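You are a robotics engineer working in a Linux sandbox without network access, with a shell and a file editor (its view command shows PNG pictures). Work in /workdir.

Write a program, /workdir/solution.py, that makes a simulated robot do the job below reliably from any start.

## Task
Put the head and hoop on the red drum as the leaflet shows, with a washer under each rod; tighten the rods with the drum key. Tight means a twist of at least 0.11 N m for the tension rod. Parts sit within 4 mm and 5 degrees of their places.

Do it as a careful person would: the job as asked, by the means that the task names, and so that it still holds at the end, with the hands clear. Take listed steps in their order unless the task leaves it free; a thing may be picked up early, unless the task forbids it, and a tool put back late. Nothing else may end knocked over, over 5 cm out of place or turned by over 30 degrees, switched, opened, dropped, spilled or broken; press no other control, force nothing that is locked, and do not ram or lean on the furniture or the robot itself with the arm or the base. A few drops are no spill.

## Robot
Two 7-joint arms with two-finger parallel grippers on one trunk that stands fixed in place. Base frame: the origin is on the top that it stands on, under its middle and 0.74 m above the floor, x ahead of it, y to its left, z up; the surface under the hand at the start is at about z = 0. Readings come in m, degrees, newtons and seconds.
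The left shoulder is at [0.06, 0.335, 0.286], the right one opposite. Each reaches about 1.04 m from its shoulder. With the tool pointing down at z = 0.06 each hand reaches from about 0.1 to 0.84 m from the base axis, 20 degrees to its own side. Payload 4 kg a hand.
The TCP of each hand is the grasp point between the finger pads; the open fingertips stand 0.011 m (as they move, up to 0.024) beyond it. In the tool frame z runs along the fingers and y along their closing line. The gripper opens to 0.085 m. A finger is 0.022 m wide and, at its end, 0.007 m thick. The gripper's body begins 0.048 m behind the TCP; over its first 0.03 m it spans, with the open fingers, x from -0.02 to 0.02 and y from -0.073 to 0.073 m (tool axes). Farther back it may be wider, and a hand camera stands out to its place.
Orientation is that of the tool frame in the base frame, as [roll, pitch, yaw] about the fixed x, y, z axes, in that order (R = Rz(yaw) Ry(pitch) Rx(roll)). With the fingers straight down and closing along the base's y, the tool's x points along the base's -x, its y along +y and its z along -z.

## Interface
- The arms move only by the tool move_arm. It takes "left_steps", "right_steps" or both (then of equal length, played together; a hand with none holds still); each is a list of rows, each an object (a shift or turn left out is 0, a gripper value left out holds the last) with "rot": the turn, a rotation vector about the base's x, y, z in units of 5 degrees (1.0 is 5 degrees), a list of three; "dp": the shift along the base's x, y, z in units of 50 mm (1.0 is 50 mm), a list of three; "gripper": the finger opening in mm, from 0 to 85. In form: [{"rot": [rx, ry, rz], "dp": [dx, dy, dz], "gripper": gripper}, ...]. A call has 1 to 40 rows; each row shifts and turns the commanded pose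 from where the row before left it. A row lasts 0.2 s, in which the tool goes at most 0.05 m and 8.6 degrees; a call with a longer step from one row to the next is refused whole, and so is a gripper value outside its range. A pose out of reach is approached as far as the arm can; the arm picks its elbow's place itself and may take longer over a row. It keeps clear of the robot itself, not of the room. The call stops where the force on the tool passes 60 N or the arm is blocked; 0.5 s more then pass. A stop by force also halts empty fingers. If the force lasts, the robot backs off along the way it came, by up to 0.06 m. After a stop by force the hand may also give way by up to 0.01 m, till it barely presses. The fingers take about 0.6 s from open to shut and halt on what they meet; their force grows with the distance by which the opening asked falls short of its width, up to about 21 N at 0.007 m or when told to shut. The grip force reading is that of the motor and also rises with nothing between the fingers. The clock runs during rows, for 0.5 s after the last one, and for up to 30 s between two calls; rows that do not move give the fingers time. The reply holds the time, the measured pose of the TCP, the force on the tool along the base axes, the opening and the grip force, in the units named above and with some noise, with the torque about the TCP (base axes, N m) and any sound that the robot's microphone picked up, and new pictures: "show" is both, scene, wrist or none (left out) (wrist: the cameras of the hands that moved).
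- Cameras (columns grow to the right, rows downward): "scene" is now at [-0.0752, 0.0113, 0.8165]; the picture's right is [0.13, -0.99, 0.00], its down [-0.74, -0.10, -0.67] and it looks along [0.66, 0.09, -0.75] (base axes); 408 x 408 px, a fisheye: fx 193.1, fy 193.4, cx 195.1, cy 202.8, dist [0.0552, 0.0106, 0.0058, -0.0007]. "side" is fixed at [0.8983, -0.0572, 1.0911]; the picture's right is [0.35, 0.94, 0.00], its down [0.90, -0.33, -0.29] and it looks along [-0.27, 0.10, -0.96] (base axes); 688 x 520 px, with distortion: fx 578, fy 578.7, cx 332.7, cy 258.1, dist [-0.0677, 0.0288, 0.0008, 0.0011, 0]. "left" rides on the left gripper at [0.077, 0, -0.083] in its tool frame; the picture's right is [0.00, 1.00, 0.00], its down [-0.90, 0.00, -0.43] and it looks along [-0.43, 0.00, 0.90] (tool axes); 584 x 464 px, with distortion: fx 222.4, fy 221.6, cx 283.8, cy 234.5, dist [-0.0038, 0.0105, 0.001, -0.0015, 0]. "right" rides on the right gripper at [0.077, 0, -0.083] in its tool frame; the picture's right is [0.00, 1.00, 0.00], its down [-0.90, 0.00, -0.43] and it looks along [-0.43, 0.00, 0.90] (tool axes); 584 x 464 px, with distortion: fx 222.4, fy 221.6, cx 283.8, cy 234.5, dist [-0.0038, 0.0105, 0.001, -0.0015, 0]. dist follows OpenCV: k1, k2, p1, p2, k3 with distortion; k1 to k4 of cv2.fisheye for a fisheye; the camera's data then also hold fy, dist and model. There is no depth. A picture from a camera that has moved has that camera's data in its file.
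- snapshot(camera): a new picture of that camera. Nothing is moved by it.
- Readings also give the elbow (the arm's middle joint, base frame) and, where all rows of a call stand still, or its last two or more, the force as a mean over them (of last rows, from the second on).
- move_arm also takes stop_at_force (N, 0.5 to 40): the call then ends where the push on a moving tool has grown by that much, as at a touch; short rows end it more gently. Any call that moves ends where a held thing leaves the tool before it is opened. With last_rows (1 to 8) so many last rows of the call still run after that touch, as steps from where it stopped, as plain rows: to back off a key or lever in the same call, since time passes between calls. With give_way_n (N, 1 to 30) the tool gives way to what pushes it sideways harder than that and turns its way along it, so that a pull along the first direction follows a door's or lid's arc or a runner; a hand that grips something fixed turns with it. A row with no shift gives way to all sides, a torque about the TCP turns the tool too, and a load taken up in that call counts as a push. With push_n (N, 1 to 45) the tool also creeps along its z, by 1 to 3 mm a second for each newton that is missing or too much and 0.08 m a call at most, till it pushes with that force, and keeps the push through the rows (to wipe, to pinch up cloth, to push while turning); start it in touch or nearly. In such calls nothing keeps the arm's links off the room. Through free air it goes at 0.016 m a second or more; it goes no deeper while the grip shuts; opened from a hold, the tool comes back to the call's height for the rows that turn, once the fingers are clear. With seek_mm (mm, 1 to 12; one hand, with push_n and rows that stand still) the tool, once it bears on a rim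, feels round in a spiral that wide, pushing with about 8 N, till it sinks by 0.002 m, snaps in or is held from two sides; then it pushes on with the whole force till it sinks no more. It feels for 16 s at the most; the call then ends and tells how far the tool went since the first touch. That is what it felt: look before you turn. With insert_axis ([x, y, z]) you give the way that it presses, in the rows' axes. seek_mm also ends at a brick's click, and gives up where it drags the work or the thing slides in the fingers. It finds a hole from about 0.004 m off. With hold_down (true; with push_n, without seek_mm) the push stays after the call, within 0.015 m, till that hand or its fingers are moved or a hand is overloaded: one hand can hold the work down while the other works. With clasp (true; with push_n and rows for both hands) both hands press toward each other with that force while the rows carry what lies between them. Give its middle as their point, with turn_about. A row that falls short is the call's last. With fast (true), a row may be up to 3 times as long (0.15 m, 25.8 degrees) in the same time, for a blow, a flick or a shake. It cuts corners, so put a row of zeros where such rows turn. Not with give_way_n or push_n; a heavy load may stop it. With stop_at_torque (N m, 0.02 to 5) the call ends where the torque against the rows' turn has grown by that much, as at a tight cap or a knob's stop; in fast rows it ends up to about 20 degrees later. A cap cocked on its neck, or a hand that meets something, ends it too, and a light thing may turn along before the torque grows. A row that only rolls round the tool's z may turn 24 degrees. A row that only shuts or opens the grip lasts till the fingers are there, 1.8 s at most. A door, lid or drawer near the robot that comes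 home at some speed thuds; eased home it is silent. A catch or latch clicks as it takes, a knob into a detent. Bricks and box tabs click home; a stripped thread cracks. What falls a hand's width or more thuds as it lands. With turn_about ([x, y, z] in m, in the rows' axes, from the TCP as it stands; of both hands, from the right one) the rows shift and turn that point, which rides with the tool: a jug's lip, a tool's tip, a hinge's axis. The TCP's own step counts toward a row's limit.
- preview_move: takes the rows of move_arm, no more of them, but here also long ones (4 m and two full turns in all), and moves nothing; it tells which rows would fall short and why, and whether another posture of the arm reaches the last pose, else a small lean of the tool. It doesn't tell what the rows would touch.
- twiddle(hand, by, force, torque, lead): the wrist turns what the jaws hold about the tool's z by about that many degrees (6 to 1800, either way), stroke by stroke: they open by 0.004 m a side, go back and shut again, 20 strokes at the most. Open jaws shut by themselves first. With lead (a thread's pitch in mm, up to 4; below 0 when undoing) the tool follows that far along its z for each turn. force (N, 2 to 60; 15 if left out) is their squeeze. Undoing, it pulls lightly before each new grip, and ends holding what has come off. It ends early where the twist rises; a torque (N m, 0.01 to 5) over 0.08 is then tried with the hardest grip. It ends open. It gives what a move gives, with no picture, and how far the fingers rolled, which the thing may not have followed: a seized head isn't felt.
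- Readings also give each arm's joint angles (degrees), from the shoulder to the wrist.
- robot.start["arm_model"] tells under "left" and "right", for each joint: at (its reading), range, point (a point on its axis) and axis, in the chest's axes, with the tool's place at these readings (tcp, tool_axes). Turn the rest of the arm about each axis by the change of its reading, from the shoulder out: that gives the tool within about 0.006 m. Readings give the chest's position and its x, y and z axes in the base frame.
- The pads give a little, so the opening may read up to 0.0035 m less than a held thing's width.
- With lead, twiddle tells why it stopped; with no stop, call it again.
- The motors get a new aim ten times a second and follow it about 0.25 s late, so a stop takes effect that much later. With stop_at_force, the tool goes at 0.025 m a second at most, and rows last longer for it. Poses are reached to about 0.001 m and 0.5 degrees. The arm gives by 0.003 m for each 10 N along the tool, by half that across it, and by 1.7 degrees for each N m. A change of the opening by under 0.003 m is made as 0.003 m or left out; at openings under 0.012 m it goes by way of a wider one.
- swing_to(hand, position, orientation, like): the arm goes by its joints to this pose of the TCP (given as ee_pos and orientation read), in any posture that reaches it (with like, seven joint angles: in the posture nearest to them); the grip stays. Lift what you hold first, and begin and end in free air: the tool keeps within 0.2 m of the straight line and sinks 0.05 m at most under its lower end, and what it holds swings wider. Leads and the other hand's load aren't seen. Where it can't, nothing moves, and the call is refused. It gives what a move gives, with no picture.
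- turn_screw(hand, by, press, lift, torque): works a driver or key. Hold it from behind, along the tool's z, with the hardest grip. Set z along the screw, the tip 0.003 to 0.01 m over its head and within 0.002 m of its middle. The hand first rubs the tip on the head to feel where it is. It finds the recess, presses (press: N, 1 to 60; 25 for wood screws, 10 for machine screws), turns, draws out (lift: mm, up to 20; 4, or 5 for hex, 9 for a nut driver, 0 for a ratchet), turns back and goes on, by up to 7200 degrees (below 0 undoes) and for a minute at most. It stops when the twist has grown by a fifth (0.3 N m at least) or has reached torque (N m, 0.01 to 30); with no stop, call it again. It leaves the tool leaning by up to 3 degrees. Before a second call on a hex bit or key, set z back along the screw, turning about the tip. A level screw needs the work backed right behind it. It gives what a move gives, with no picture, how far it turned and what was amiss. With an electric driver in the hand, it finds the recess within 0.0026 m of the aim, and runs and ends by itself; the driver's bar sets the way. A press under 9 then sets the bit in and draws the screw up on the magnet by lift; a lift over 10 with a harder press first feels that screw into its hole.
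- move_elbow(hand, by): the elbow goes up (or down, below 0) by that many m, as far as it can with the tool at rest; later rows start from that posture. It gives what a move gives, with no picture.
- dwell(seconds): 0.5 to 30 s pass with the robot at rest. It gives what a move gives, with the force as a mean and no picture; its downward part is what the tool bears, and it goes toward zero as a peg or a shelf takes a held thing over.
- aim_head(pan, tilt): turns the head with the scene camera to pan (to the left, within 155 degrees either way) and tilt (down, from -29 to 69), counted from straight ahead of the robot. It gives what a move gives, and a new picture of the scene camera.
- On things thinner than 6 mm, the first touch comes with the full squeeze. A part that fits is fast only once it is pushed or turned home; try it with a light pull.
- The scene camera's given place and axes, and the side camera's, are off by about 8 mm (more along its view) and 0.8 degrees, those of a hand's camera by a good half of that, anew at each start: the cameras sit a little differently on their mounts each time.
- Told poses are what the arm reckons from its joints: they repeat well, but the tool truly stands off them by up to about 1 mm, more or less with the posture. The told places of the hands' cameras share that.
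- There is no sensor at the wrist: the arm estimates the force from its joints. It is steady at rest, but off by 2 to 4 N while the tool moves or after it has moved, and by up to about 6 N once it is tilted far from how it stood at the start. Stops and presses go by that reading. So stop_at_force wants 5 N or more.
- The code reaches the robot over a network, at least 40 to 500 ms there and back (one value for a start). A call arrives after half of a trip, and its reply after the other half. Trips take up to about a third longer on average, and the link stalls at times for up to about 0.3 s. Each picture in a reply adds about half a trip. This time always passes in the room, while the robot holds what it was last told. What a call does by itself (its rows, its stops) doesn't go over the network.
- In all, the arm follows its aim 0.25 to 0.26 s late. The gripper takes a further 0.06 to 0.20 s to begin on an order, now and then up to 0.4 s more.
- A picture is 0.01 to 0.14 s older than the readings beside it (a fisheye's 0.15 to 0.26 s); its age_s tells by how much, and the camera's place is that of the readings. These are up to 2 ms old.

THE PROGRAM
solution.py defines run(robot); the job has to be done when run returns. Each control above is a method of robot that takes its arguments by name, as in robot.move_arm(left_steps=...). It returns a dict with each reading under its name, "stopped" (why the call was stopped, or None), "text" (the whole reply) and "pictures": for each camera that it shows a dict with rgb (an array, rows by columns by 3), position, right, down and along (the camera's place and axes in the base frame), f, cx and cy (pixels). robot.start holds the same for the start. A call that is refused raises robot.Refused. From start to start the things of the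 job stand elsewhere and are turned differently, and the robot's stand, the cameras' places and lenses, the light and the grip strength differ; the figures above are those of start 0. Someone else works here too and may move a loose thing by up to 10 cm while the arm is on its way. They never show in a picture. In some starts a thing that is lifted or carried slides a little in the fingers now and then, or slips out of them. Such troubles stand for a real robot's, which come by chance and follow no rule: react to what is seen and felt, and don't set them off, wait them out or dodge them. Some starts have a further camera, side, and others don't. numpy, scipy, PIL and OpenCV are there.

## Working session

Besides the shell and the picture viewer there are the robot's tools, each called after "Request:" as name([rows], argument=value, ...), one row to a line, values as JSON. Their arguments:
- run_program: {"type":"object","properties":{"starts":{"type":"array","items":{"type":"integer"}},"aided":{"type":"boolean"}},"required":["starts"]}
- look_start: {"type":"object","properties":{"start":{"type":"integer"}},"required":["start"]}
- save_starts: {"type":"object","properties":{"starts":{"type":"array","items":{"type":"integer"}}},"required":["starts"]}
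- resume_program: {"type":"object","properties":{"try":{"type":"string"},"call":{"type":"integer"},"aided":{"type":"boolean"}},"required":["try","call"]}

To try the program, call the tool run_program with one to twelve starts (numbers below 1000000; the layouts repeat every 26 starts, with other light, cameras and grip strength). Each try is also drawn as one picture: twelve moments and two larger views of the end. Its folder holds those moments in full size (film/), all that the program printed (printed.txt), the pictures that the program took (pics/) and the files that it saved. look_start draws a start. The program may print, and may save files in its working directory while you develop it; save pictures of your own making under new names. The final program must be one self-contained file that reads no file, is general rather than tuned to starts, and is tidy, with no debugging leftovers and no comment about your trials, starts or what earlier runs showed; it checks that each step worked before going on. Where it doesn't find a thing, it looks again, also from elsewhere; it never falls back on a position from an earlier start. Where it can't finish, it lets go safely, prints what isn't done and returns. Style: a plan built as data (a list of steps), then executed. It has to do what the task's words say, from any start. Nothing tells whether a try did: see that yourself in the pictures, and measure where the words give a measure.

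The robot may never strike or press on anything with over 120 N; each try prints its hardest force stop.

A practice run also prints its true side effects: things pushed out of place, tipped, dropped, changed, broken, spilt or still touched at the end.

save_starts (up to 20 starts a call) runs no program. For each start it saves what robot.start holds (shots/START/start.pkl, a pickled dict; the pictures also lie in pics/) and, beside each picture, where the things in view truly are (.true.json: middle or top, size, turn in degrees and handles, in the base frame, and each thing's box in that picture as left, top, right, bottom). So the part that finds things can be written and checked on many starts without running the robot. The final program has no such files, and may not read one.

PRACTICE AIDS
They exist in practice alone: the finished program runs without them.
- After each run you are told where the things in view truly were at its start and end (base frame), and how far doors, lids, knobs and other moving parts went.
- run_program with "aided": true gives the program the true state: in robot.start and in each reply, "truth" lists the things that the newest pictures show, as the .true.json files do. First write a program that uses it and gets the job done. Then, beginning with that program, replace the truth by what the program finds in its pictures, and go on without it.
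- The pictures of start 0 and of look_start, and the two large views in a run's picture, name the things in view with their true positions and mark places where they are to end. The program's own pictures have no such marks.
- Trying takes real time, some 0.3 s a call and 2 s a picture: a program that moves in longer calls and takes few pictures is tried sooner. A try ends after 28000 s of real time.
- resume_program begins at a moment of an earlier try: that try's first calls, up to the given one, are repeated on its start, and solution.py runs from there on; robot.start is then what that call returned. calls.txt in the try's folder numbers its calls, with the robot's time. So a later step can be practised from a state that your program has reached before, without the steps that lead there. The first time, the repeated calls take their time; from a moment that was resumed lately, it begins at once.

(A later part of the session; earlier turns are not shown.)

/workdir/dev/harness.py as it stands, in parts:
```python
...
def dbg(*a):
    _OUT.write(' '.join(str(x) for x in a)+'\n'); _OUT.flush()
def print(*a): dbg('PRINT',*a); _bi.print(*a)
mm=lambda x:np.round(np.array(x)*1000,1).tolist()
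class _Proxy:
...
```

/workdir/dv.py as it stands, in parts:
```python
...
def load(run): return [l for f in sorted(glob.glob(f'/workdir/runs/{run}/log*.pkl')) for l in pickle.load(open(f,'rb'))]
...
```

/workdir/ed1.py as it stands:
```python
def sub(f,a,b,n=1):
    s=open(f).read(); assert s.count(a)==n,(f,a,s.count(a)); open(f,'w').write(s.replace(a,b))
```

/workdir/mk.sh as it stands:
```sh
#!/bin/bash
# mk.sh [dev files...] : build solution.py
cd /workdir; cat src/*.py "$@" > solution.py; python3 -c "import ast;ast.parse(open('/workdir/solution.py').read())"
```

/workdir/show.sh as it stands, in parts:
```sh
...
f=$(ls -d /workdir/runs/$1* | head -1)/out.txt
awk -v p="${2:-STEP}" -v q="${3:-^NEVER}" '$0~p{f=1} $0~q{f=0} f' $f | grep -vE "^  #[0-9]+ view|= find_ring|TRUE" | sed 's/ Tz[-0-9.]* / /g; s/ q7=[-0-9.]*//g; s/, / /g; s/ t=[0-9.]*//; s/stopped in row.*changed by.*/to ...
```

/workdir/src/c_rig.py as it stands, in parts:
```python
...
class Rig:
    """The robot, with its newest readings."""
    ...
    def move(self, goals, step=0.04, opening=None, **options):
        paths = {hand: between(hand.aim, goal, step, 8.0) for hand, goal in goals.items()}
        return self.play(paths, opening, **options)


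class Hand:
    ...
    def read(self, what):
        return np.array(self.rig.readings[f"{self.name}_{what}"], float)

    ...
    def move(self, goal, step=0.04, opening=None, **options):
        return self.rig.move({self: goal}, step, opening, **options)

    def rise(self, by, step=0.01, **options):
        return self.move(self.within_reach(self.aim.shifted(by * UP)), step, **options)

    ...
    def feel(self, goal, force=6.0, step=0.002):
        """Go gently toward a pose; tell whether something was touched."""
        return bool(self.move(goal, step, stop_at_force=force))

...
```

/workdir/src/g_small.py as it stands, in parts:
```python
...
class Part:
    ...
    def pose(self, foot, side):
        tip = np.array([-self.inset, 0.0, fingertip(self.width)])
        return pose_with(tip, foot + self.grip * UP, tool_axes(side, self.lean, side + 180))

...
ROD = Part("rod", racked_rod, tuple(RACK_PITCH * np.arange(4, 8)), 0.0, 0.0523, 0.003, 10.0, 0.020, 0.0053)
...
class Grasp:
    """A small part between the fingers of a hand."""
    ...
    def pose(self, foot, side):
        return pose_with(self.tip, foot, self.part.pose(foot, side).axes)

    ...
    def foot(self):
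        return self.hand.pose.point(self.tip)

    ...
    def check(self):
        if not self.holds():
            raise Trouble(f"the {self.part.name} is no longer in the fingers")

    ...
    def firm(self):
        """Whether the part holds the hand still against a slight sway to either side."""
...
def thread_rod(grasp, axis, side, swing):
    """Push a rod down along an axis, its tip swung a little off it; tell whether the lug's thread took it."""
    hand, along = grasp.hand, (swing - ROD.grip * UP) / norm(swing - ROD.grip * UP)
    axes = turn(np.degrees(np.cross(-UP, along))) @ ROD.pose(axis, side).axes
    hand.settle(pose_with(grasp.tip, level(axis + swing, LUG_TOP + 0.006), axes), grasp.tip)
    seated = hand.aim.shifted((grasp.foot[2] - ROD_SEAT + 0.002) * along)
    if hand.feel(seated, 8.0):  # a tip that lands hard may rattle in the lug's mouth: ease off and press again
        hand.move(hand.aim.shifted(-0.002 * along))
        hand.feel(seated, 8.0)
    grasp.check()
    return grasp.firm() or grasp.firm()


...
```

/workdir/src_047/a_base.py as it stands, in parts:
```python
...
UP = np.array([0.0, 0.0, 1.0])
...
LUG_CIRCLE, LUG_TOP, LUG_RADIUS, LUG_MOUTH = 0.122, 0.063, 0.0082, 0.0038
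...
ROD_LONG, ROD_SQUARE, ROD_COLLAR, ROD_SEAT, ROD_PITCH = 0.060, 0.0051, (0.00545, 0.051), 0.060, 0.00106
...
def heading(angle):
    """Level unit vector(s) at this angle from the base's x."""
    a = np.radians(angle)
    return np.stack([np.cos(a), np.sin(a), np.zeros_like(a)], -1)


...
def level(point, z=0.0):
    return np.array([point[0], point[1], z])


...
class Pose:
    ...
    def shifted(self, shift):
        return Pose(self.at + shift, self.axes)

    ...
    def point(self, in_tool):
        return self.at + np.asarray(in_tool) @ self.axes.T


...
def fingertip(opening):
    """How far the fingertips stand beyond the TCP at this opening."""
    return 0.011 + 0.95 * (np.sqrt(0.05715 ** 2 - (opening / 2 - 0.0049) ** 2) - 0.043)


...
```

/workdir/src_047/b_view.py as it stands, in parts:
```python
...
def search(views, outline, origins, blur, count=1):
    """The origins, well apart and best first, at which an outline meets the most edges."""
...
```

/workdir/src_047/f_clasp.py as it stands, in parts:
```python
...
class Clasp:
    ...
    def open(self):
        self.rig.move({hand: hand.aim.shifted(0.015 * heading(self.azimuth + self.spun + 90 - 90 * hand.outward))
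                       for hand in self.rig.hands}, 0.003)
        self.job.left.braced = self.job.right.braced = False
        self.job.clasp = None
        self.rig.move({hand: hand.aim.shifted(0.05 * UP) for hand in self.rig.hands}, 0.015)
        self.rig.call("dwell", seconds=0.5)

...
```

```bash
cd /workdir && python3 - <<'E'
import glob,re,numpy as np
rows=[]
pat=r'\[([-\d.]+), ([-\d.]+), ([-\d.]+)\] \[.*?\] F\[(.*?)\]'
for d in sorted(glob.glob('runs/0[34]*_start*')):
    try: L=open(d+'/out.txt').read().split('\n')
    except: continue
    for i,l in enumerate(L):
        if l.startswith('THREAD'):
            j=i-1; firm=[]
            while j>0 and not L[j].startswith(('THREAD','STEP')) and '= washer' not in L[j]:
                if L[j].startswith('FIRM'): firm.append((j,L[j].split()[1]))
                j-=1
            if not firm: continue
            k=firm[-1][0]-4
            m=re.search(pat,L[k]); b=re.search(pat,L[k-1])
            if not b: continue
            fa=np.array(eval(m.group(4))); fb=np.array(eval(b.group(4)))
            pa=np.array([float(m.group(i)) for i in (1,2,3)]); pb=np.array([float(b.group(i)) for i in (1,2,3)])
            rows.append((round(fa[2]-fb[2],1),d[5:],'STOP' if '>>' in L[k] else '',[f for _,f in firm[::-1]],np.round(pa-pb,1).tolist(),np.round(fa-fb,1).tolist()))
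rows.sort()
for r in rows[:14]: print(*r)
print('...')
for r in rows[14:]:
    if r[2] or len(r[3])>1: print(*r)
print(np.percentile([r[0] for r in rows],[5,25,50,75,95]))
E
cat runs/057_start70/out.txt | cut -c1-400 | tail -30
```

```text
-3.5 046_start54 STOP ['4.2', '1.5'] [-0.6, 0.3, -9.1] [0.7, 0.3, -3.5]
0.2 040_start20 STOP ['0.2'] [0.1, -0.1, -7.1] [1.6, 1.0, 0.2]
0.3 040_start21  ['0.1'] [0.0, 0.0, -9.3] [-0.2, -1.0, 0.3]
0.4 040_start11  ['0.1'] [-0.9, 0.4, -10.5] [-0.8, 0.8, 0.4]
0.4 040_start18  ['0.2'] [0.0, 0.2, -9.2] [0.7, 0.0, 0.4]
0.4 046_start50  ['0.2'] [0.0, -0.4, -10.3] [0.2, -1.6, 0.4]
0.6 040_start11  ['0.1'] [0.4, -0.2, -10.3] [2.5, 0.5, 0.6]
0.7 046_start60  ['0.1'] [0.7, 0.7, -9.4] [1.4, 0.3, 0.7]
1.0 040_start18  ['0.1'] [-0.2, 0.1, -9.4] [0.1, 0.5, 1.0]
1.0 040_start21  ['0.1'] [0.0, 0.3, -9.9] [1.9, -0.9, 1.0]
1.0 046_start52  ['0.1'] [0.3, -0.5, -9.7] [-0.9, -0.5, 1.0]
1.0 046_start60 STOP ['0.2'] [0.7, -0.2, -10.0] [-0.7, 1.6, 1.0]
1.1 046_start57  ['0.1'] [0.3, 0.6, -9.5] [1.9, 2.2, 1.1]
1.1 046_start60  ['0.2'] [1.1, -0.2, -9.6] [1.7, -0.2, 1.1]
...
1.1 049_start63 STOP ['1.0', '0.2'] [0.2, 1.1, -7.5] [-0.8, 3.4, 1.1]
1.5 040_start8 STOP ['0.1'] [0.0, 0.2, -9.0] [0.7, -1.1, 1.5]
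2.1 046_start58 STOP ['0.2'] [-2.0, -0.1, -9.4] [-2.5, 1.6, 2.1]
2.3 040_start11 STOP ['0.1'] [-0.3, 0.4, -8.6] [-0.2, 0.4, 2.3]
2.5 046_start56 STOP ['0.2'] [-1.0, 0.2, -8.5] [1.5, -1.1, 2.5]
5.2 046_start50  ['2.7', '0.3'] [-0.3, 0.0, -8.1] [1.1, -1.0, 5.2]
6.6 040_start19  ['2.6', '2.6'] [0.4, 0.2, -7.5] [-2.4, -0.3, 6.6]
[0.4  1.8  2.5  3.3  5.83]
.7, -10.1, 46.7]
right_contact_force: [0.3, 2.4, -2.6]
right_ft_torque: [-0.3, 0.32, 0.04]
right_grip_width: 0.0052
right_grasp_force: 43.0
right_joint angles: [22.6, 49.5, -18.7, 65.6, 13.7, 57.2, 6.4]
right_elbow: [0.3561, -0.2131, 0.5611]
right joints allow a turn about the tool's z of: [220.0, -190.0]
chest position: [-0.0, -0.0001, 0.2857]
chest axes: [[1.0, 0.0, 0.0], [0.0, 1.0, 0.0], [0.0, 0.0, 1.0]]
head pan, tilt: [1.9, 39.5]
stopped in row 6 (right hand): the force on the tool changed by as much as was asked; the commanded pose now lies on the row's line, as far along as the tool got stopped in row 6 (right hand): the force on the tool changed by as much as was asked; the commanded pose now lies on the row's line, as far along as the tool got
  #1 t=386.1 dwell l [451.6, 419.5, 282.4] [179.9, -0.1, -0.4] F[1.6, 0.2, 0.8] Tz-0.01 w40.3 q7=6.7 r [606.8, 23.0, 138.1] [179.9, -9.7, 46.7] F[-0.2, 1.7, -1.2] Tz-0.06 w5.2 q7=6.2 
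  ST 0 shell [0.527, -0.064, 0.05] -178.0 hoop [0.526, -0.064, 0.098] 0 W [(0.097, 137.0), (0.097, -134.0), (0.097, 46.0)] R [([0.609, 0.026, 0.092], 0)]
  #3 t=387.9 dwell l [451.6, 419.5, 282.3] [179.9, -0.1, -0.4] F[1.6, 0.2, 0.7] Tz0.0 w40.3 q7=6.7 r [606.6, 23.0, 137.8] [-179.7, -9.9, 46.8] F[0.3, -0.2, -1.1] Tz0.0 w5.2 q7=6.6 
  ST 1 shell [0.527, -0.064, 0.05] -178.0 hoop [0.527, -0.063, 0.098] 0 W [(0.097, 153.0), (0.097, -132.0), (0.097, 50.0)] R [([0.61, 0.026, 0.092], 0)]
  #5 t=389.6 dwell l [451.6, 419.5, 282.3] [179.9, -0.1, -0.4] F[1.7, 0.1, 0.7] Tz0.02 w40.3 q7=6.7 r [606.6, 23.0, 137.8] [-179.7, -9.9, 46.8] F[0.3, -0.1, -1.0] Tz-0.01 w5.2 q7=6.6 
  ST 2 shell [0.527, -0.064, 0.05] -178.0 hoop [0.527, -0.063, 0.098] 0 W [(0.097, 153.0), (0.097, -132.0), (0.097, 50.0)] R [([0.61, 0.026, 0.092], 0)]
  #7 t=391.3 dwell l [451.6, 419.5, 282.3] [179.9, -0.1, -0.4] F[1.6, 0.2, 0.7] Tz0.01 w40.3 q7=6.7 r [606.6, 23.0, 137.8] [-179.7, -9.9, 46.8] F[0.5, -0.4, -0.8] Tz0.0 w5.2 q7=6.6 
  ST 3 shell [0.527, -0.064, 0.05] -178.0 hoop [0.527, -0.063, 0.098] 0 W [(0.097, 153.0), (0.097, -132.0), (0.097, 50.0)] R [([0.61, 0.026, 0.092], 0)]
  #9 t=393.0 dwell l [451.6, 419.5, 282.3] [179.9, -0.1, -0.4] F[1.7, 0.1, 0.7] Tz0.01 w40.3 q7=6.7 r [606.6, 23.0, 137.8] [-179.7, -9.9, 46.8] F[0.1, -0.4, -1.1] Tz-0.01 w5.2 q7=6.6 
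  ST 4 shell [0.527, -0.064, 0.05] -178.0 hoop [0.527, -0.063, 0.098] 0 W [(0.097, 153.0), (0.097, -132.0), (0.097, 50.0)] R [([0.61, 0.026, 0.092], 0)]
  #11 t=394.7 dwell l [451.6, 419.5, 282.3] [179.9, -0.1, -0.4] F[1.7, 0.1, 0.6] Tz-0.01 w40.3 q7=6.7 r [606.6, 23.0, 137.8] [-179.7, -9.9, 46.8] F[0.4, -0.4, -1.0] Tz0.0 w5.2 q7=6.6 
  ST 5 shell [0.527, -0.064, 0.05] -178.0 hoop [0.527, -0.063, 0.098] 0 W [(0.097, 153.0), (0.097, -132.0), (0.097, 50.0)] R [([0.61, 0.026, 0.092], 0)]
  #13 t=396.4 dwell l [451.7, 419.5, 282.3] [179.9, -0.1, -0.4] F[1.7, 0.1, 0.7] Tz0.01 w40.3 q7=6.7 r [606.6, 23.0, 137.8] [-179.7, -9.9, 46.8] F[0.1, -0.3, -1.0] Tz-0.01 w5.2 q7=6.6 
  ST 6 shell [0.527, -0.064, 0.05] -178.0 hoop [0.527, -0.063, 0.098] 0 W [(0.097, 153.0), (0.097, -132.0), (0.097, 50.0)] R [([0.61, 0.026, 0.092], 0)]
  #15 t=398.1 dwell l [451.6, 419.5, 282.3] [179.9, -0.1, -0.4] F[1.6, 0.1, 0.7] Tz0.0 w40.3 q7=6.7 r [606.6, 23.0, 137.8] [-179.7, -9.9, 46.8] F[0.3, -0.5, -1.3] Tz0.0 w5.2 q7=6.6 
  ST 7 shell [0.527, -0.064, 0.05] -178.0 hoop [0.527, -0.063, 0.098] 0 W [(0.097, 153.0), (0.097, -132.0), (0.097, 50.0)] R [([0.61, 0.026, 0.092], 0)]
```

```bash
cd /workdir && grep -n "contact_force" src/*.py; python3 - <<'E'
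from ed1 import sub
sub('src/g_small.py','''    seated = hand.aim.shifted((grasp.foot[2] - ROD_SEAT + 0.002) * along)
    if hand.feel(seated, 8.0):  # a tip that lands hard may rattle in the lug's mouth: ease off and press again
        hand.move(hand.aim.shifted(-0.002 * along))
        hand.feel(seated, 8.0)
    grasp.check()
    return grasp.firm() or grasp.firm()
''','''    unloaded = hand.read("contact_force")[2]
    hand.feel(hand.aim.shifted((grasp.foot[2] - ROD_SEAT + 0.002) * along), 8.0)
    grasp.check()
    # A rod that doesn't bear the hand up has bounced off the lug's mouth, and a sway would shake the drum.
    return hand.read("contact_force")[2] > unloaded and (grasp.firm() or grasp.firm())
''')
E
cat > dev/s18.py <<'E'
def _st(tag):
    T=_ROBOT[0].snapshot(camera='scene').get('truth') or []
    sh=[t for t in T if t['name']=='drum shell'][0]; ho=[t for t in T if t['name']=='drum hoop'][0]
    dbg('  ST',tag,'shell',sh['centre'],sh['yaw'],'hoop',ho['centre'],ho['tilt'],'W',[(t['centre'][2],t['tilt']) for t in T if t['name']=='sleeved washer'],'R',[(t['centre'],t['tilt']) for t in T if t['name']=='tension rod' and t['centre'][2]>.05])
def run(robot):
    robot=_ROBOT[0]=_Proxy(robot); _W[0]=40
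    s0=_pk.load(open('/workdir/shots/0/start.pkl','rb')); robot.start=dict(robot.start); robot.start.setdefault('arm_model',s0['arm_model'])
    rig=Rig(robot); hand=min(rig.hands,key=lambda h:h.opening)
    grasp=Grasp(hand,ROD,hand.pose.point((-ROD.inset,0,fingertip(ROD.width)))-ROD.grip*UP)
    dbg('foot',mm(grasp.foot),hand.read('contact_force')); axis=level(grasp.foot); side=hand.pose.side
    f0=hand.read('contact_force')[2]
    hand.feel(hand.aim.shifted((ROD_SEAT-0.002-grasp.foot[2])*UP),8.0); dbg('foot',mm(grasp.foot))
    if hand.read('contact_force')[2]>f0 and (grasp.firm() or grasp.firm()): return _st('first')
    for swing in 0.0025*heading(side+np.array([0,72,-72,144,-144])):
        hand.rise(LUG_TOP+0.005-grasp.foot[2],0.004)
        r=thread_rod(grasp,axis,side,swing); _st(r)
        if r: break
E
./mk.sh dev/harness.py dev/s10.py dev/s18.py
```

```text
src/f_clasp.py:81:        push = self.job.left.read("contact_force") - self.job.right.read("contact_force")
src/h_key.py:94:        seat, load = hand.pose, min(hand.read("contact_force")[2], 2.0)
src/h_key.py:95:        stuck = hand.rise(0.018, 0.004, stop_at_force=8) or load - hand.read("contact_force")[2] > 6.5
src/h_key.py:208:        torque, force = self.hand.read("ft_torque"), self.hand.read("contact_force")
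src/h_key.py:210:        self.relief = np.clip(0.0001 * (force - self.hand.read("contact_force")), -0.0005, 0.0005)
```

Request:
resume_program(try="047_start70", call=199, aided=true)

```text
start 70: the program ran to its end; ended at 389 s after 5 calls; force stops 0; side effects: tom rod0 is still touched; picture: runs/064_start70/film.png
truly, at the start (base frame, m): drum shell middle [0.524, -0.066, 0.05], turned -178.0 degrees; drum head middle [0.56, -0.295, 0.069], turned 90.0 degrees; drum hoop middle [0.554, 0.322, 0.015], turned -156.0 degrees; sleeved washer middle [0.694, -0.17, 0.033], turned 90.0 degrees; sleeved washer middle [0.694, -0.132, 0.033], turned 90.0 degrees; sleeved washer middle [0.694, -0.094, 0.033], turned 90.0 degrees; sleeved washer middle [0.694, -0.056, 0.033], turned 90.0 degrees; tension rod middle [0.694, -0.018, 0.03], turned 90.0 degrees; tension rod middle [0.694, 0.02, 0.03], turned 90.0 degrees; tension rod middle [0.694, 0.058, 0.03], turned 90.0 degrees; tension rod middle [0.694, 0.096, 0.03], turned 90.0 degrees; leaflet middle [0.221, -0.022, 0.133], turned 102.0 degrees; drum key middle [0.694, 0.145, 0.05], turned -180.0 degrees
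truly, at the end (base frame, m): drum shell middle [0.525, -0.065, 0.05], turned -178.0 degrees; drum head middle [0.524, -0.064, 0.093], turned 75.0 degrees; drum hoop middle [0.524, -0.065, 0.098], turned -178.0 degrees; sleeved washer middle [0.607, 0.025, 0.097], turned 137.0 degrees; sleeved washer middle [0.435, 0.019, 0.097], turned -132.0 degrees; sleeved washer middle [0.441, -0.154, 0.097], turned -43.0 degrees; sleeved washer middle [0.613, -0.147, 0.097], turned 52.0 degrees; tension rod middle [0.607, 0.025, 0.09], turned 137.0 degrees; tension rod middle [0.694, 0.02, 0.03], turned 90.0 degrees; tension rod middle [0.694, 0.058, 0.03], turned 90.0 degrees; tension rod middle [0.694, 0.096, 0.03], turned 90.0 degrees; drum key middle [0.694, 0.145, 0.05], turned -180.0 degrees; yellow patch lead middle [0.415, 0.532, 0.004]; yellow patch plug middle [0.276, 0.508, 0.008], turned -90.0 degrees; green patch lead middle [0.415, 0.625, 0.004]; yellow patch plug middle [0.276, 0.556, 0.008], turned -90.0 degrees
```

```bash
cd /workdir && r=$(ls -d runs/*_start70 | tail -1); sed 's/ Tz[-0-9.]* / /; s/ q7=[-0-9.]*//' $r/out.txt | cut -c1-200
```

```text
foot [607.1, 24.5, 68.4] [-0.9  2.1 -1.6]
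  #1 t=384.8 6 r [607.0, 24.4, 136.0] [-179.9, -10.3, 46.8] F[1.9, 5.0, -1.2] w5.2 
foot [608.1, 25.7, 59.2]
  #2 t=386.2 3 r [607.0, 24.4, 136.0] [-179.9, -10.2, 46.9] F[-1.1, 5.6, -0.9] w5.2 
  #3 t=387.6 3 r [606.9, 24.5, 136.0] [180.0, -10.3, 46.8] F[2.8, 3.6, -1.3] w5.2 
  #4 t=388.5 1 r [606.9, 24.4, 136.0] [180.0, -10.3, 46.8] F[1.5, 4.5, -1.1] w5.2 
FIRM 0.1
  ST first shell [0.525, -0.065, 0.05] -178.0 hoop [0.524, -0.065, 0.098] 0 W [(0.097, 0), (0.097, 0), (0.097, 0), (0.097, 0)] R [([0.607, 0.025, 0.09], 0)]
```

```bash
cd /workdir && python3 - <<'E'
from ed1 import sub
sub('src/g_small.py','''    hand.feel(hand.aim.shifted((grasp.foot[2] - ROD_SEAT + 0.002) * along), 8.0)
    grasp.check()
    # A rod that doesn't bear the hand up has bounced off the lug's mouth, and a sway would shake the drum.
    return hand.read("contact_force")[2] > unloaded and (grasp.firm() or grasp.firm())
''','''    stopped = hand.feel(hand.aim.shifted((grasp.foot[2] - ROD_SEAT + 0.002) * along), 8.0)
    grasp.check()
    if stopped and hand.read("contact_force")[2] <= unloaded:
        return False  # the tip has bounced off the lug's mouth, where a sway would shake the drum
    return grasp.firm() or grasp.firm()
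''')
E
cat src/i_lost.py
```

```text
# ---------------------------------------------------------------- a part that has slipped from the fingers

SHANK, SHAFT = 0.0057, 0.0024
TABLE_END = 0.06  # how far the table goes on behind the rack
KNOWN_BY = {WASHER.name: 0.8, ROD.name: 0.45, KEY.name: 0.55}  # the least match of a loose part's outline
MEETING = np.array([0.50, 0.0, 0.26])  # where one hand passes a part to the other


def whole_key(eye):
    return np.vstack([key_shape(eye), post(eye, SHANK, 0.0, KEY_TALL - KEY_WING[2])[14:]])


def whole_rod(eye):
    radius, z = ROD_COLLAR
    return np.vstack([post(eye, SHAFT, 0.0, z - 0.003)[28:], arc(radius, z - 0.0018, 12), arc(radius, z, 12),
                      post(eye, 0.003, z, ROD_LONG)[14:]])


@dataclass
class Grip:
    """Fingers at a point (x, z) of a part, closing along one of its axes or at a slant, which turns the part."""
    point: tuple
    line: int
    width: float
    slant: float = 0.0

    @property
    def opening(self):
        return self.width + 0.014 + 2 * FINGER_HALF * np.tan(np.radians(abs(self.slant)))


@dataclass
class Rest:
    """A way in which a loose part comes to rest."""
    shape: object
    tall: float
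    tilt: tuple  # its turn from upright, a rotation vector
    middle: float  # the height of its middle
    tips: float  # the height at which fingertips pinch it
    grips: list  # the first is the surest
    steady: bool = True  # whether it can be taken for use as it lies


RESTS = {
    WASHER.name: [Rest(washer_shape, WASHER_TALL, (0, 0, 0), 0.009, 0.0075, [Grip((0, 0), k, WASHER.width) for k in (0, 1)])],
    ROD.name: [Rest(whole_rod, ROD_LONG, (0, 0, 0), 0.030, ROD.grip, [Grip((0, 0), k, ROD.width) for k in (0, 1)]),
               Rest(whole_rod, ROD_LONG, (87, 0, 0), 0.004, 0.0008,
                    [Grip((0, z), 0, 2 * SHAFT, slant) for z in (0.028, 0.036, 0.016) for slant in (0, 25, -25, 45, -45, 60, -60)]
                    + [Grip((0, 0.030), 2, ROD_LONG)]),
               Rest(whole_rod, ROD_LONG, (125, 0, 0), 0.019, 0.007,
                    [Grip((0, 0.040), 0, 2 * SHAFT, slant) for slant in (0, 25, -25)], False)],
    KEY.name: [Rest(whole_key, KEY_TALL, (0, 0, 0), 0.020, KEY.grip, [Grip((x, 0), 1, KEY.width) for x in (0.0, 0.018, -0.018)]),
               Rest(whole_key, KEY_TALL, (99, 0, 0), 0.0073, 0.0015,
                    [Grip((0, 0.008), 0, 2 * SHANK), Grip((0, 0.035), 0, KEY_WING[0]), Grip((0, 0.020), 2, KEY_TALL),
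                     *(Grip((x, 0.0325), 2, KEY_WING[2]) for x in (0.020, -0.020))]),
               Rest(whole_key, KEY_TALL, (0, 53, 0), 0.0165, 0.030,
                    [Grip((-0.008, 0.0325), 1, KEY.width, slant) for slant in (0, 30, -30)], False)],
}


@dataclass
class Loose:
    """A part that rests on the table, on the rack or on the head's skin."""
    rest: Rest
    floor: float
    pose: Pose

    @property
    def middle(self):
        return self.pose.point(self.rest.tall / 2 * UP)

    def outline(self, view):
        outline = self.rest.shape((view.eye - self.pose.at) @ self.pose.axes)
        return np.hstack([self.pose.point(outline[:, :3]), outline[:, 3:] @ self.pose.axes.T])


class Backdrop(View):
    """What a view shows of a bare level surface, where bright metal stands out as fine detail."""

    def __init__(self, job, view, floor):
        super().__init__(view.picture, view.pose, view.opening, view.mount)
        if floor == SKIN:
            bare = self.covered(arc(SHELL_RADIUS, SKIN, centre=job.drum.at))
            bare *= self.covered(placed(arc(*HOOP_INNER_TOP), level(job.drum.at, HOOP_SEAT)))
        else:
            bodies = [np.vstack([arc(radius, z, 48, centre=foot) for z in (floor, top)])
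                      for foot, radius, top in job.posts() if top > floor]
            bodies += [np.vstack([job.leaflet_face + shift for shift in 0.007 * heading(np.arange(45, 360, 90))])]
            table = grid((job.rack.at[0] + TABLE_END - 0.3, self.eye[1]), 0.3, 0.05)
            rack = np.vstack([arc(2 * RACK_HALF, RACK_TOP, centre=job.slot(along)) for along in RACK_ENDS])
            bare = self.covered(rack if floor else table) * (1 - np.max([self.covered(body) for body in bodies], 0))
        self.open_sight = cv2.erode(self.open_sight * bare, np.ones((5, 5), np.uint8))
        plain = cv2.medianBlur(np.ascontiguousarray(view.picture["rgb"]), 11)
        fine = np.minimum(abs(cv2.GaussianBlur(np.log((self.rgb + 50) / (plain + 50.0)), (0, 0), 0.6).mean(2)), 0.11)
        fine = np.maximum(fine - 2 * np.median(fine) - 0.008, 0).astype(np.float32) * self.open_sight
        marks = [placed(RING, job.ring), *(arc(WASHER_BORE, RACK_TOP, 12, centre=job.slot(RACK_PITCH * k)) for k in range(8))]
        cv2.polylines(fine, [np.round(self.project(mark[:, :3])).astype(np.int32) for mark in marks], True, 0.0, 3)
        self.floor, self.detail = floor, 14 * cv2.GaussianBlur(fine, (0, 0), 1.4)

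    def covered(self, points):
        hull = cv2.convexHull(self.project(points[:, :3]).astype(np.int32))
        return cv2.fillConvexPoly(np.zeros_like(self.open_sight), hull, 1.0)

    def edges(self, outline, blur=0.7):
        return super().edges(outline, blur) + sample(self.detail, self.project(outline[..., :3]))

    def explained(self, outline):
        """How much of the picture an outline accounts for; what it claims in vain counts against it."""
        _, apart = np.unique(np.round(self.project(outline[:, :3]) / 3), axis=0, return_index=True)
        return (self.edges(outline[apart]) - 0.25).sum()

    def specks(self):
        """The places below the camera that show the most fine detail, each with how much."""
        points, found = grid(self.eye, 0.16, 0.002, self.floor), []
        busy = sample(self.detail, self.project(points)).reshape(161, 161)
        busy = cv2.GaussianBlur(busy, (0, 0), 6.0).ravel()
        while len(found) < 3 and busy.max() > 0.08:
            found.append((busy.max(), points[busy.argmax()]))
            busy[np.linalg.norm(points - found[-1][1], axis=1) < 0.045] = 0
        return found


def fit_rest(views, rest, place):
    """The likeliest pose, in one way of resting, of a part at about a place."""
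    def loose(values):
        axes = turn(values[2] * UP) @ turn(rest.tilt)
        return Loose(rest, place[2], pose_with(rest.tall / 2 * UP, place + level(values, rest.middle), axes))

    def model(values, view):
        return loose(values).outline(view)

    def merit(values):
        return sum(view.explained(model(values, view)) for view in views)
    guesses = [np.r_[search(views, model((0, 0, yaw), views[0])[::2], grid((0, 0), 0.026, 0.002), 1.5)[0][:2], yaw]
               for yaw in range(0, 360 if any(rest.tilt) else 180, 10)]
    fits = [fit(views, model, guess, (0.001, 0.001, 2.0))[0] for guess in sorted(guesses, key=merit)[-4:]]
    return loose(max(fits, key=merit))


def identify(views, part, place):
    """A loose part at about a place; None if it is not there."""
    loose = max((fit_rest(views, rest, place) for rest in RESTS[part.name]),
                key=lambda loose: sum(view.explained(loose.outline(view)) for view in views))
    return loose if np.mean([view.edges(loose.outline(view)).mean() for view in views]) > KNOWN_BY[part.name] else None


def look_down(job, hand, eye, swing, floor):
    """A view straight down from `eye`, with the hand raised and turned as far as it needs for room."""
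    def option(up, more):
        pose = viewpoint(eye + up * UP, bearing(eye - hand.shoulder) + swing + more)
        gap, spare = job.gaps(pose.point(gripper_points(WIDE_OPEN))).min(), hand.spare_reach(pose)
        return min(gap, REACH - FOLDED - spare, 0.02) - 0.02 * up - 0.00002 * abs(more), pose
    _, pose = max((option(*choice) for choice in product(np.arange(0.0, 0.2, 0.02), (0, 90, -90, 180))), key=lambda option: option[0])
    return Backdrop(job, job.alone(hand).look_from(pose, CRUISE, WIDE_OPEN), floor)


def likely_places(job):
    """The specks on the head's skin, on the table round the drum and on the rack, the plainest first."""
    over_rack = level(job.slot(0.21), 0.28) + 0.03 * heading(0)
    over_table = [level(job.drum.at, 0.30) + 0.16 * heading(a) for a in (-120, -60, 0, 60, 120)]
    over_table.insert(3, over_rack)
    for eyes, floor, most in (([level(job.drum.at, 0.33)], SKIN, 2), (over_table, 0.0, 5), ([over_rack], RACK_TOP, 2)):
        specks = [speck for eye in eyes for speck in look_down(job, job.on_side(eye), eye, 0.0, floor).specks()]
        places = []
        for _, place in sorted(specks, key=lambda speck: -speck[0]):
            if all(norm(place - other) > 0.025 for other in places):
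                places.append(place)
        yield from places[:most]


def find_loose(job, part):
    """Take a closer look at every likely place, from two sides that the drum does not block."""
    for place in likely_places(job):
        hand, floor = job.on_side(place), place[2]
        free = bearing(place - job.drum.at) + 180 * (floor == SKIN)
        eyes = [level(place, 0.24 + floor / 2) + 0.045 * heading(free + a) for a in (65, -65)]
        loose = identify([look_down(job, hand, eye, swing, floor) for eye, swing in zip(eyes, (35, -35))], part, place)
        if loose is not None:
            return loose
    raise Trouble(f"the {part.name} was not found")


class Pinch:
    """A loose part, picked up any way that the room round it allows."""

    def __init__(self, job, loose, hands, grips, leans):
        self.job, self.loose = job, loose
        ease, self.hand, self.grip, tool = max((self.option(*choice) for choice in product(hands, grips, (90, -90), leans)),
                                                key=lambda option: option[0])
        if ease < -0.003:
            raise Trouble("there is no room to pick a loose part up")
        hand = job.alone(self.hand)
        hand.travel(tool.shifted(0.02 * UP), CRUISE, self.grip.opening)
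        hand.settle(tool.shifted(0.008 * UP), fingertip(self.grip.width) * UP)
        hand.feel(hand.aim.shifted((tool.at[2] - hand.pose.at[2]) * UP))
        hand.grip(0.0)
        self.tool, job.pinch = hand.pose, self
        hand.rise(0.03)
        self.check()

    def option(self, hand, grip, swing, lean):
        """How easy a grip is, with the hand, the grip and the tool's pose."""
        job, loose, (x, z) = self.job, self.loose, grip.point
        side = bearing(loose.pose.axes[:, grip.line]) + grip.slant + swing
        low_corner = (0.007 * np.sign(lean), 0.0, fingertip(grip.width))
        tool = pose_with(low_corner, loose.pose.point((x, 0.0, z)), tool_axes(side, lean, side))
        tool = tool.shifted((loose.floor + loose.rest.tips - tool.point(gripper_points(grip.width))[:, 2].min()) * UP)
        hull = tool.point(gripper_points(grip.opening))
        inside_hoop = HOOP_INNER_TOP[0] - np.linalg.norm((hull - job.drum.at)[:, :2], axis=1)
        gap = np.maximum(job.gaps(hull), inside_hoop if loose.floor == SKIN else -1).min()
        ease = min(gap, hand.spare_reach(tool.shifted(0.03 * UP)), 0.006)
        return ease - 0.00003 * (abs(lean) + abs(grip.slant)) - 0.0001 * norm(tool.at - hand.shoulder), hand, grip, tool

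    def holds(self):
        return self.hand.opening > 0.002

    def check(self):
        if not self.holds():
            raise Trouble("a loose part is not in the fingers")

    def carry(self, axes, foot, height):
        """Bring the part to a pose."""
        part = self.loose.pose
        goal = pose_with((part.at - self.tool.at) @ self.tool.axes, foot, axes @ part.axes.T @ self.tool.axes)
        self.job.alone(self.hand).travel(goal, height)
        self.check()

    def lay_on_head(self):
        """Put the part down on the middle of the skin; one that stood on edge is tipped, so that it falls flat."""
        hand, loose, job = self.hand, self.loose, self.job
        axes = turn(-30 * hand.outward * bool(loose.rest.tilt[1]) * heading(0)) @ turn(-self.tool.side * UP) @ loose.pose.axes
        self.carry(axes, level(job.drum.at, SKIN + loose.rest.middle + 0.02) - axes[:, 2] * loose.rest.tall / 2, CRUISE)
        hand.feel(hand.aim.shifted(-0.0195 * UP))
        hand.grip(hand.opening + 0.014)
        job.pinch = None
        hand.rise(0.04)

    def pass_to(self, taker, part):
        """Hold the part upright from the side, for the other hand to take from above."""
        giver, yaw = self.hand, 90 - 80 * self.hand.outward
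        if abs(giver.opening - self.grip.width) > 0.0025:
            raise Trouble(f"the {part.name} sits askew in the fingers")
        self.carry(turn(yaw * UP), MEETING, 0.3)
        foot = giver.pose.point((self.loose.pose.at - self.tool.at) @ self.tool.axes) + 0.0015 * UP
        taker.travel(part.pose(foot + 0.022 * UP, wrap(yaw, 180)), 0.3, part.opening)
        if seize(self.job, taker, part, foot, wrap(yaw, 180)) is not None:
            self.job.pinch = None
            giver.grip(0.03)
            giver.move(giver.aim.shifted(-0.06 * giver.aim.axes[:, 2]), 0.015)
            giver.park()
        return self.job.held


def retrieve(job, part, hand):
    """Find a part that is not at its place and get it into a hand, by way of the head's skin, where there is room."""
    for _ in range(3):
        loose = find_loose(job, part)
        rest, other = loose.rest, job.right if hand is job.left else job.left
        if norm(level(loose.middle - job.drum.at)) > 0.06 or not rest.steady:
            Pinch(job, loose, job.rig.hands, rest.grips, (0, 10, -10, 20, -20, 30, -30)).lay_on_head()
        elif rest.tilt[0]:
            Pinch(job, loose, [other], rest.grips[:1], [0]).pass_to(hand, part)
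            break
        else:
            side = wrap(bearing(loose.pose.axes[:, 0]), 180)
            take(job, job.alone(hand), part, rest.shape, Spot(loose.pose.at, side), side)
            break
    if job.held is None:
        raise Trouble(f"the {part.name} could not be picked up")
    return job.held
```

```bash
cd /workdir && ./mk.sh && python3 unused.py; wc -l solution.py; awk 'length>140' solution.py | wc -l; grep -n "dbg\|open(\|pickle\|truth" solution.py; cp solution.py final_065.py; rm -rf src_065; cp -r src src_065
```

```text
unused ['run']
rod_shape ['eye']
bare_ear ['eye']
rack_end ['eye']
model ['view']
attrs []
undefined set()
long []
2111 solution.py
0
1002:    def open(self):
1013:        self.open()
1060:    clasp.open()
1124:    clasp.open()
```

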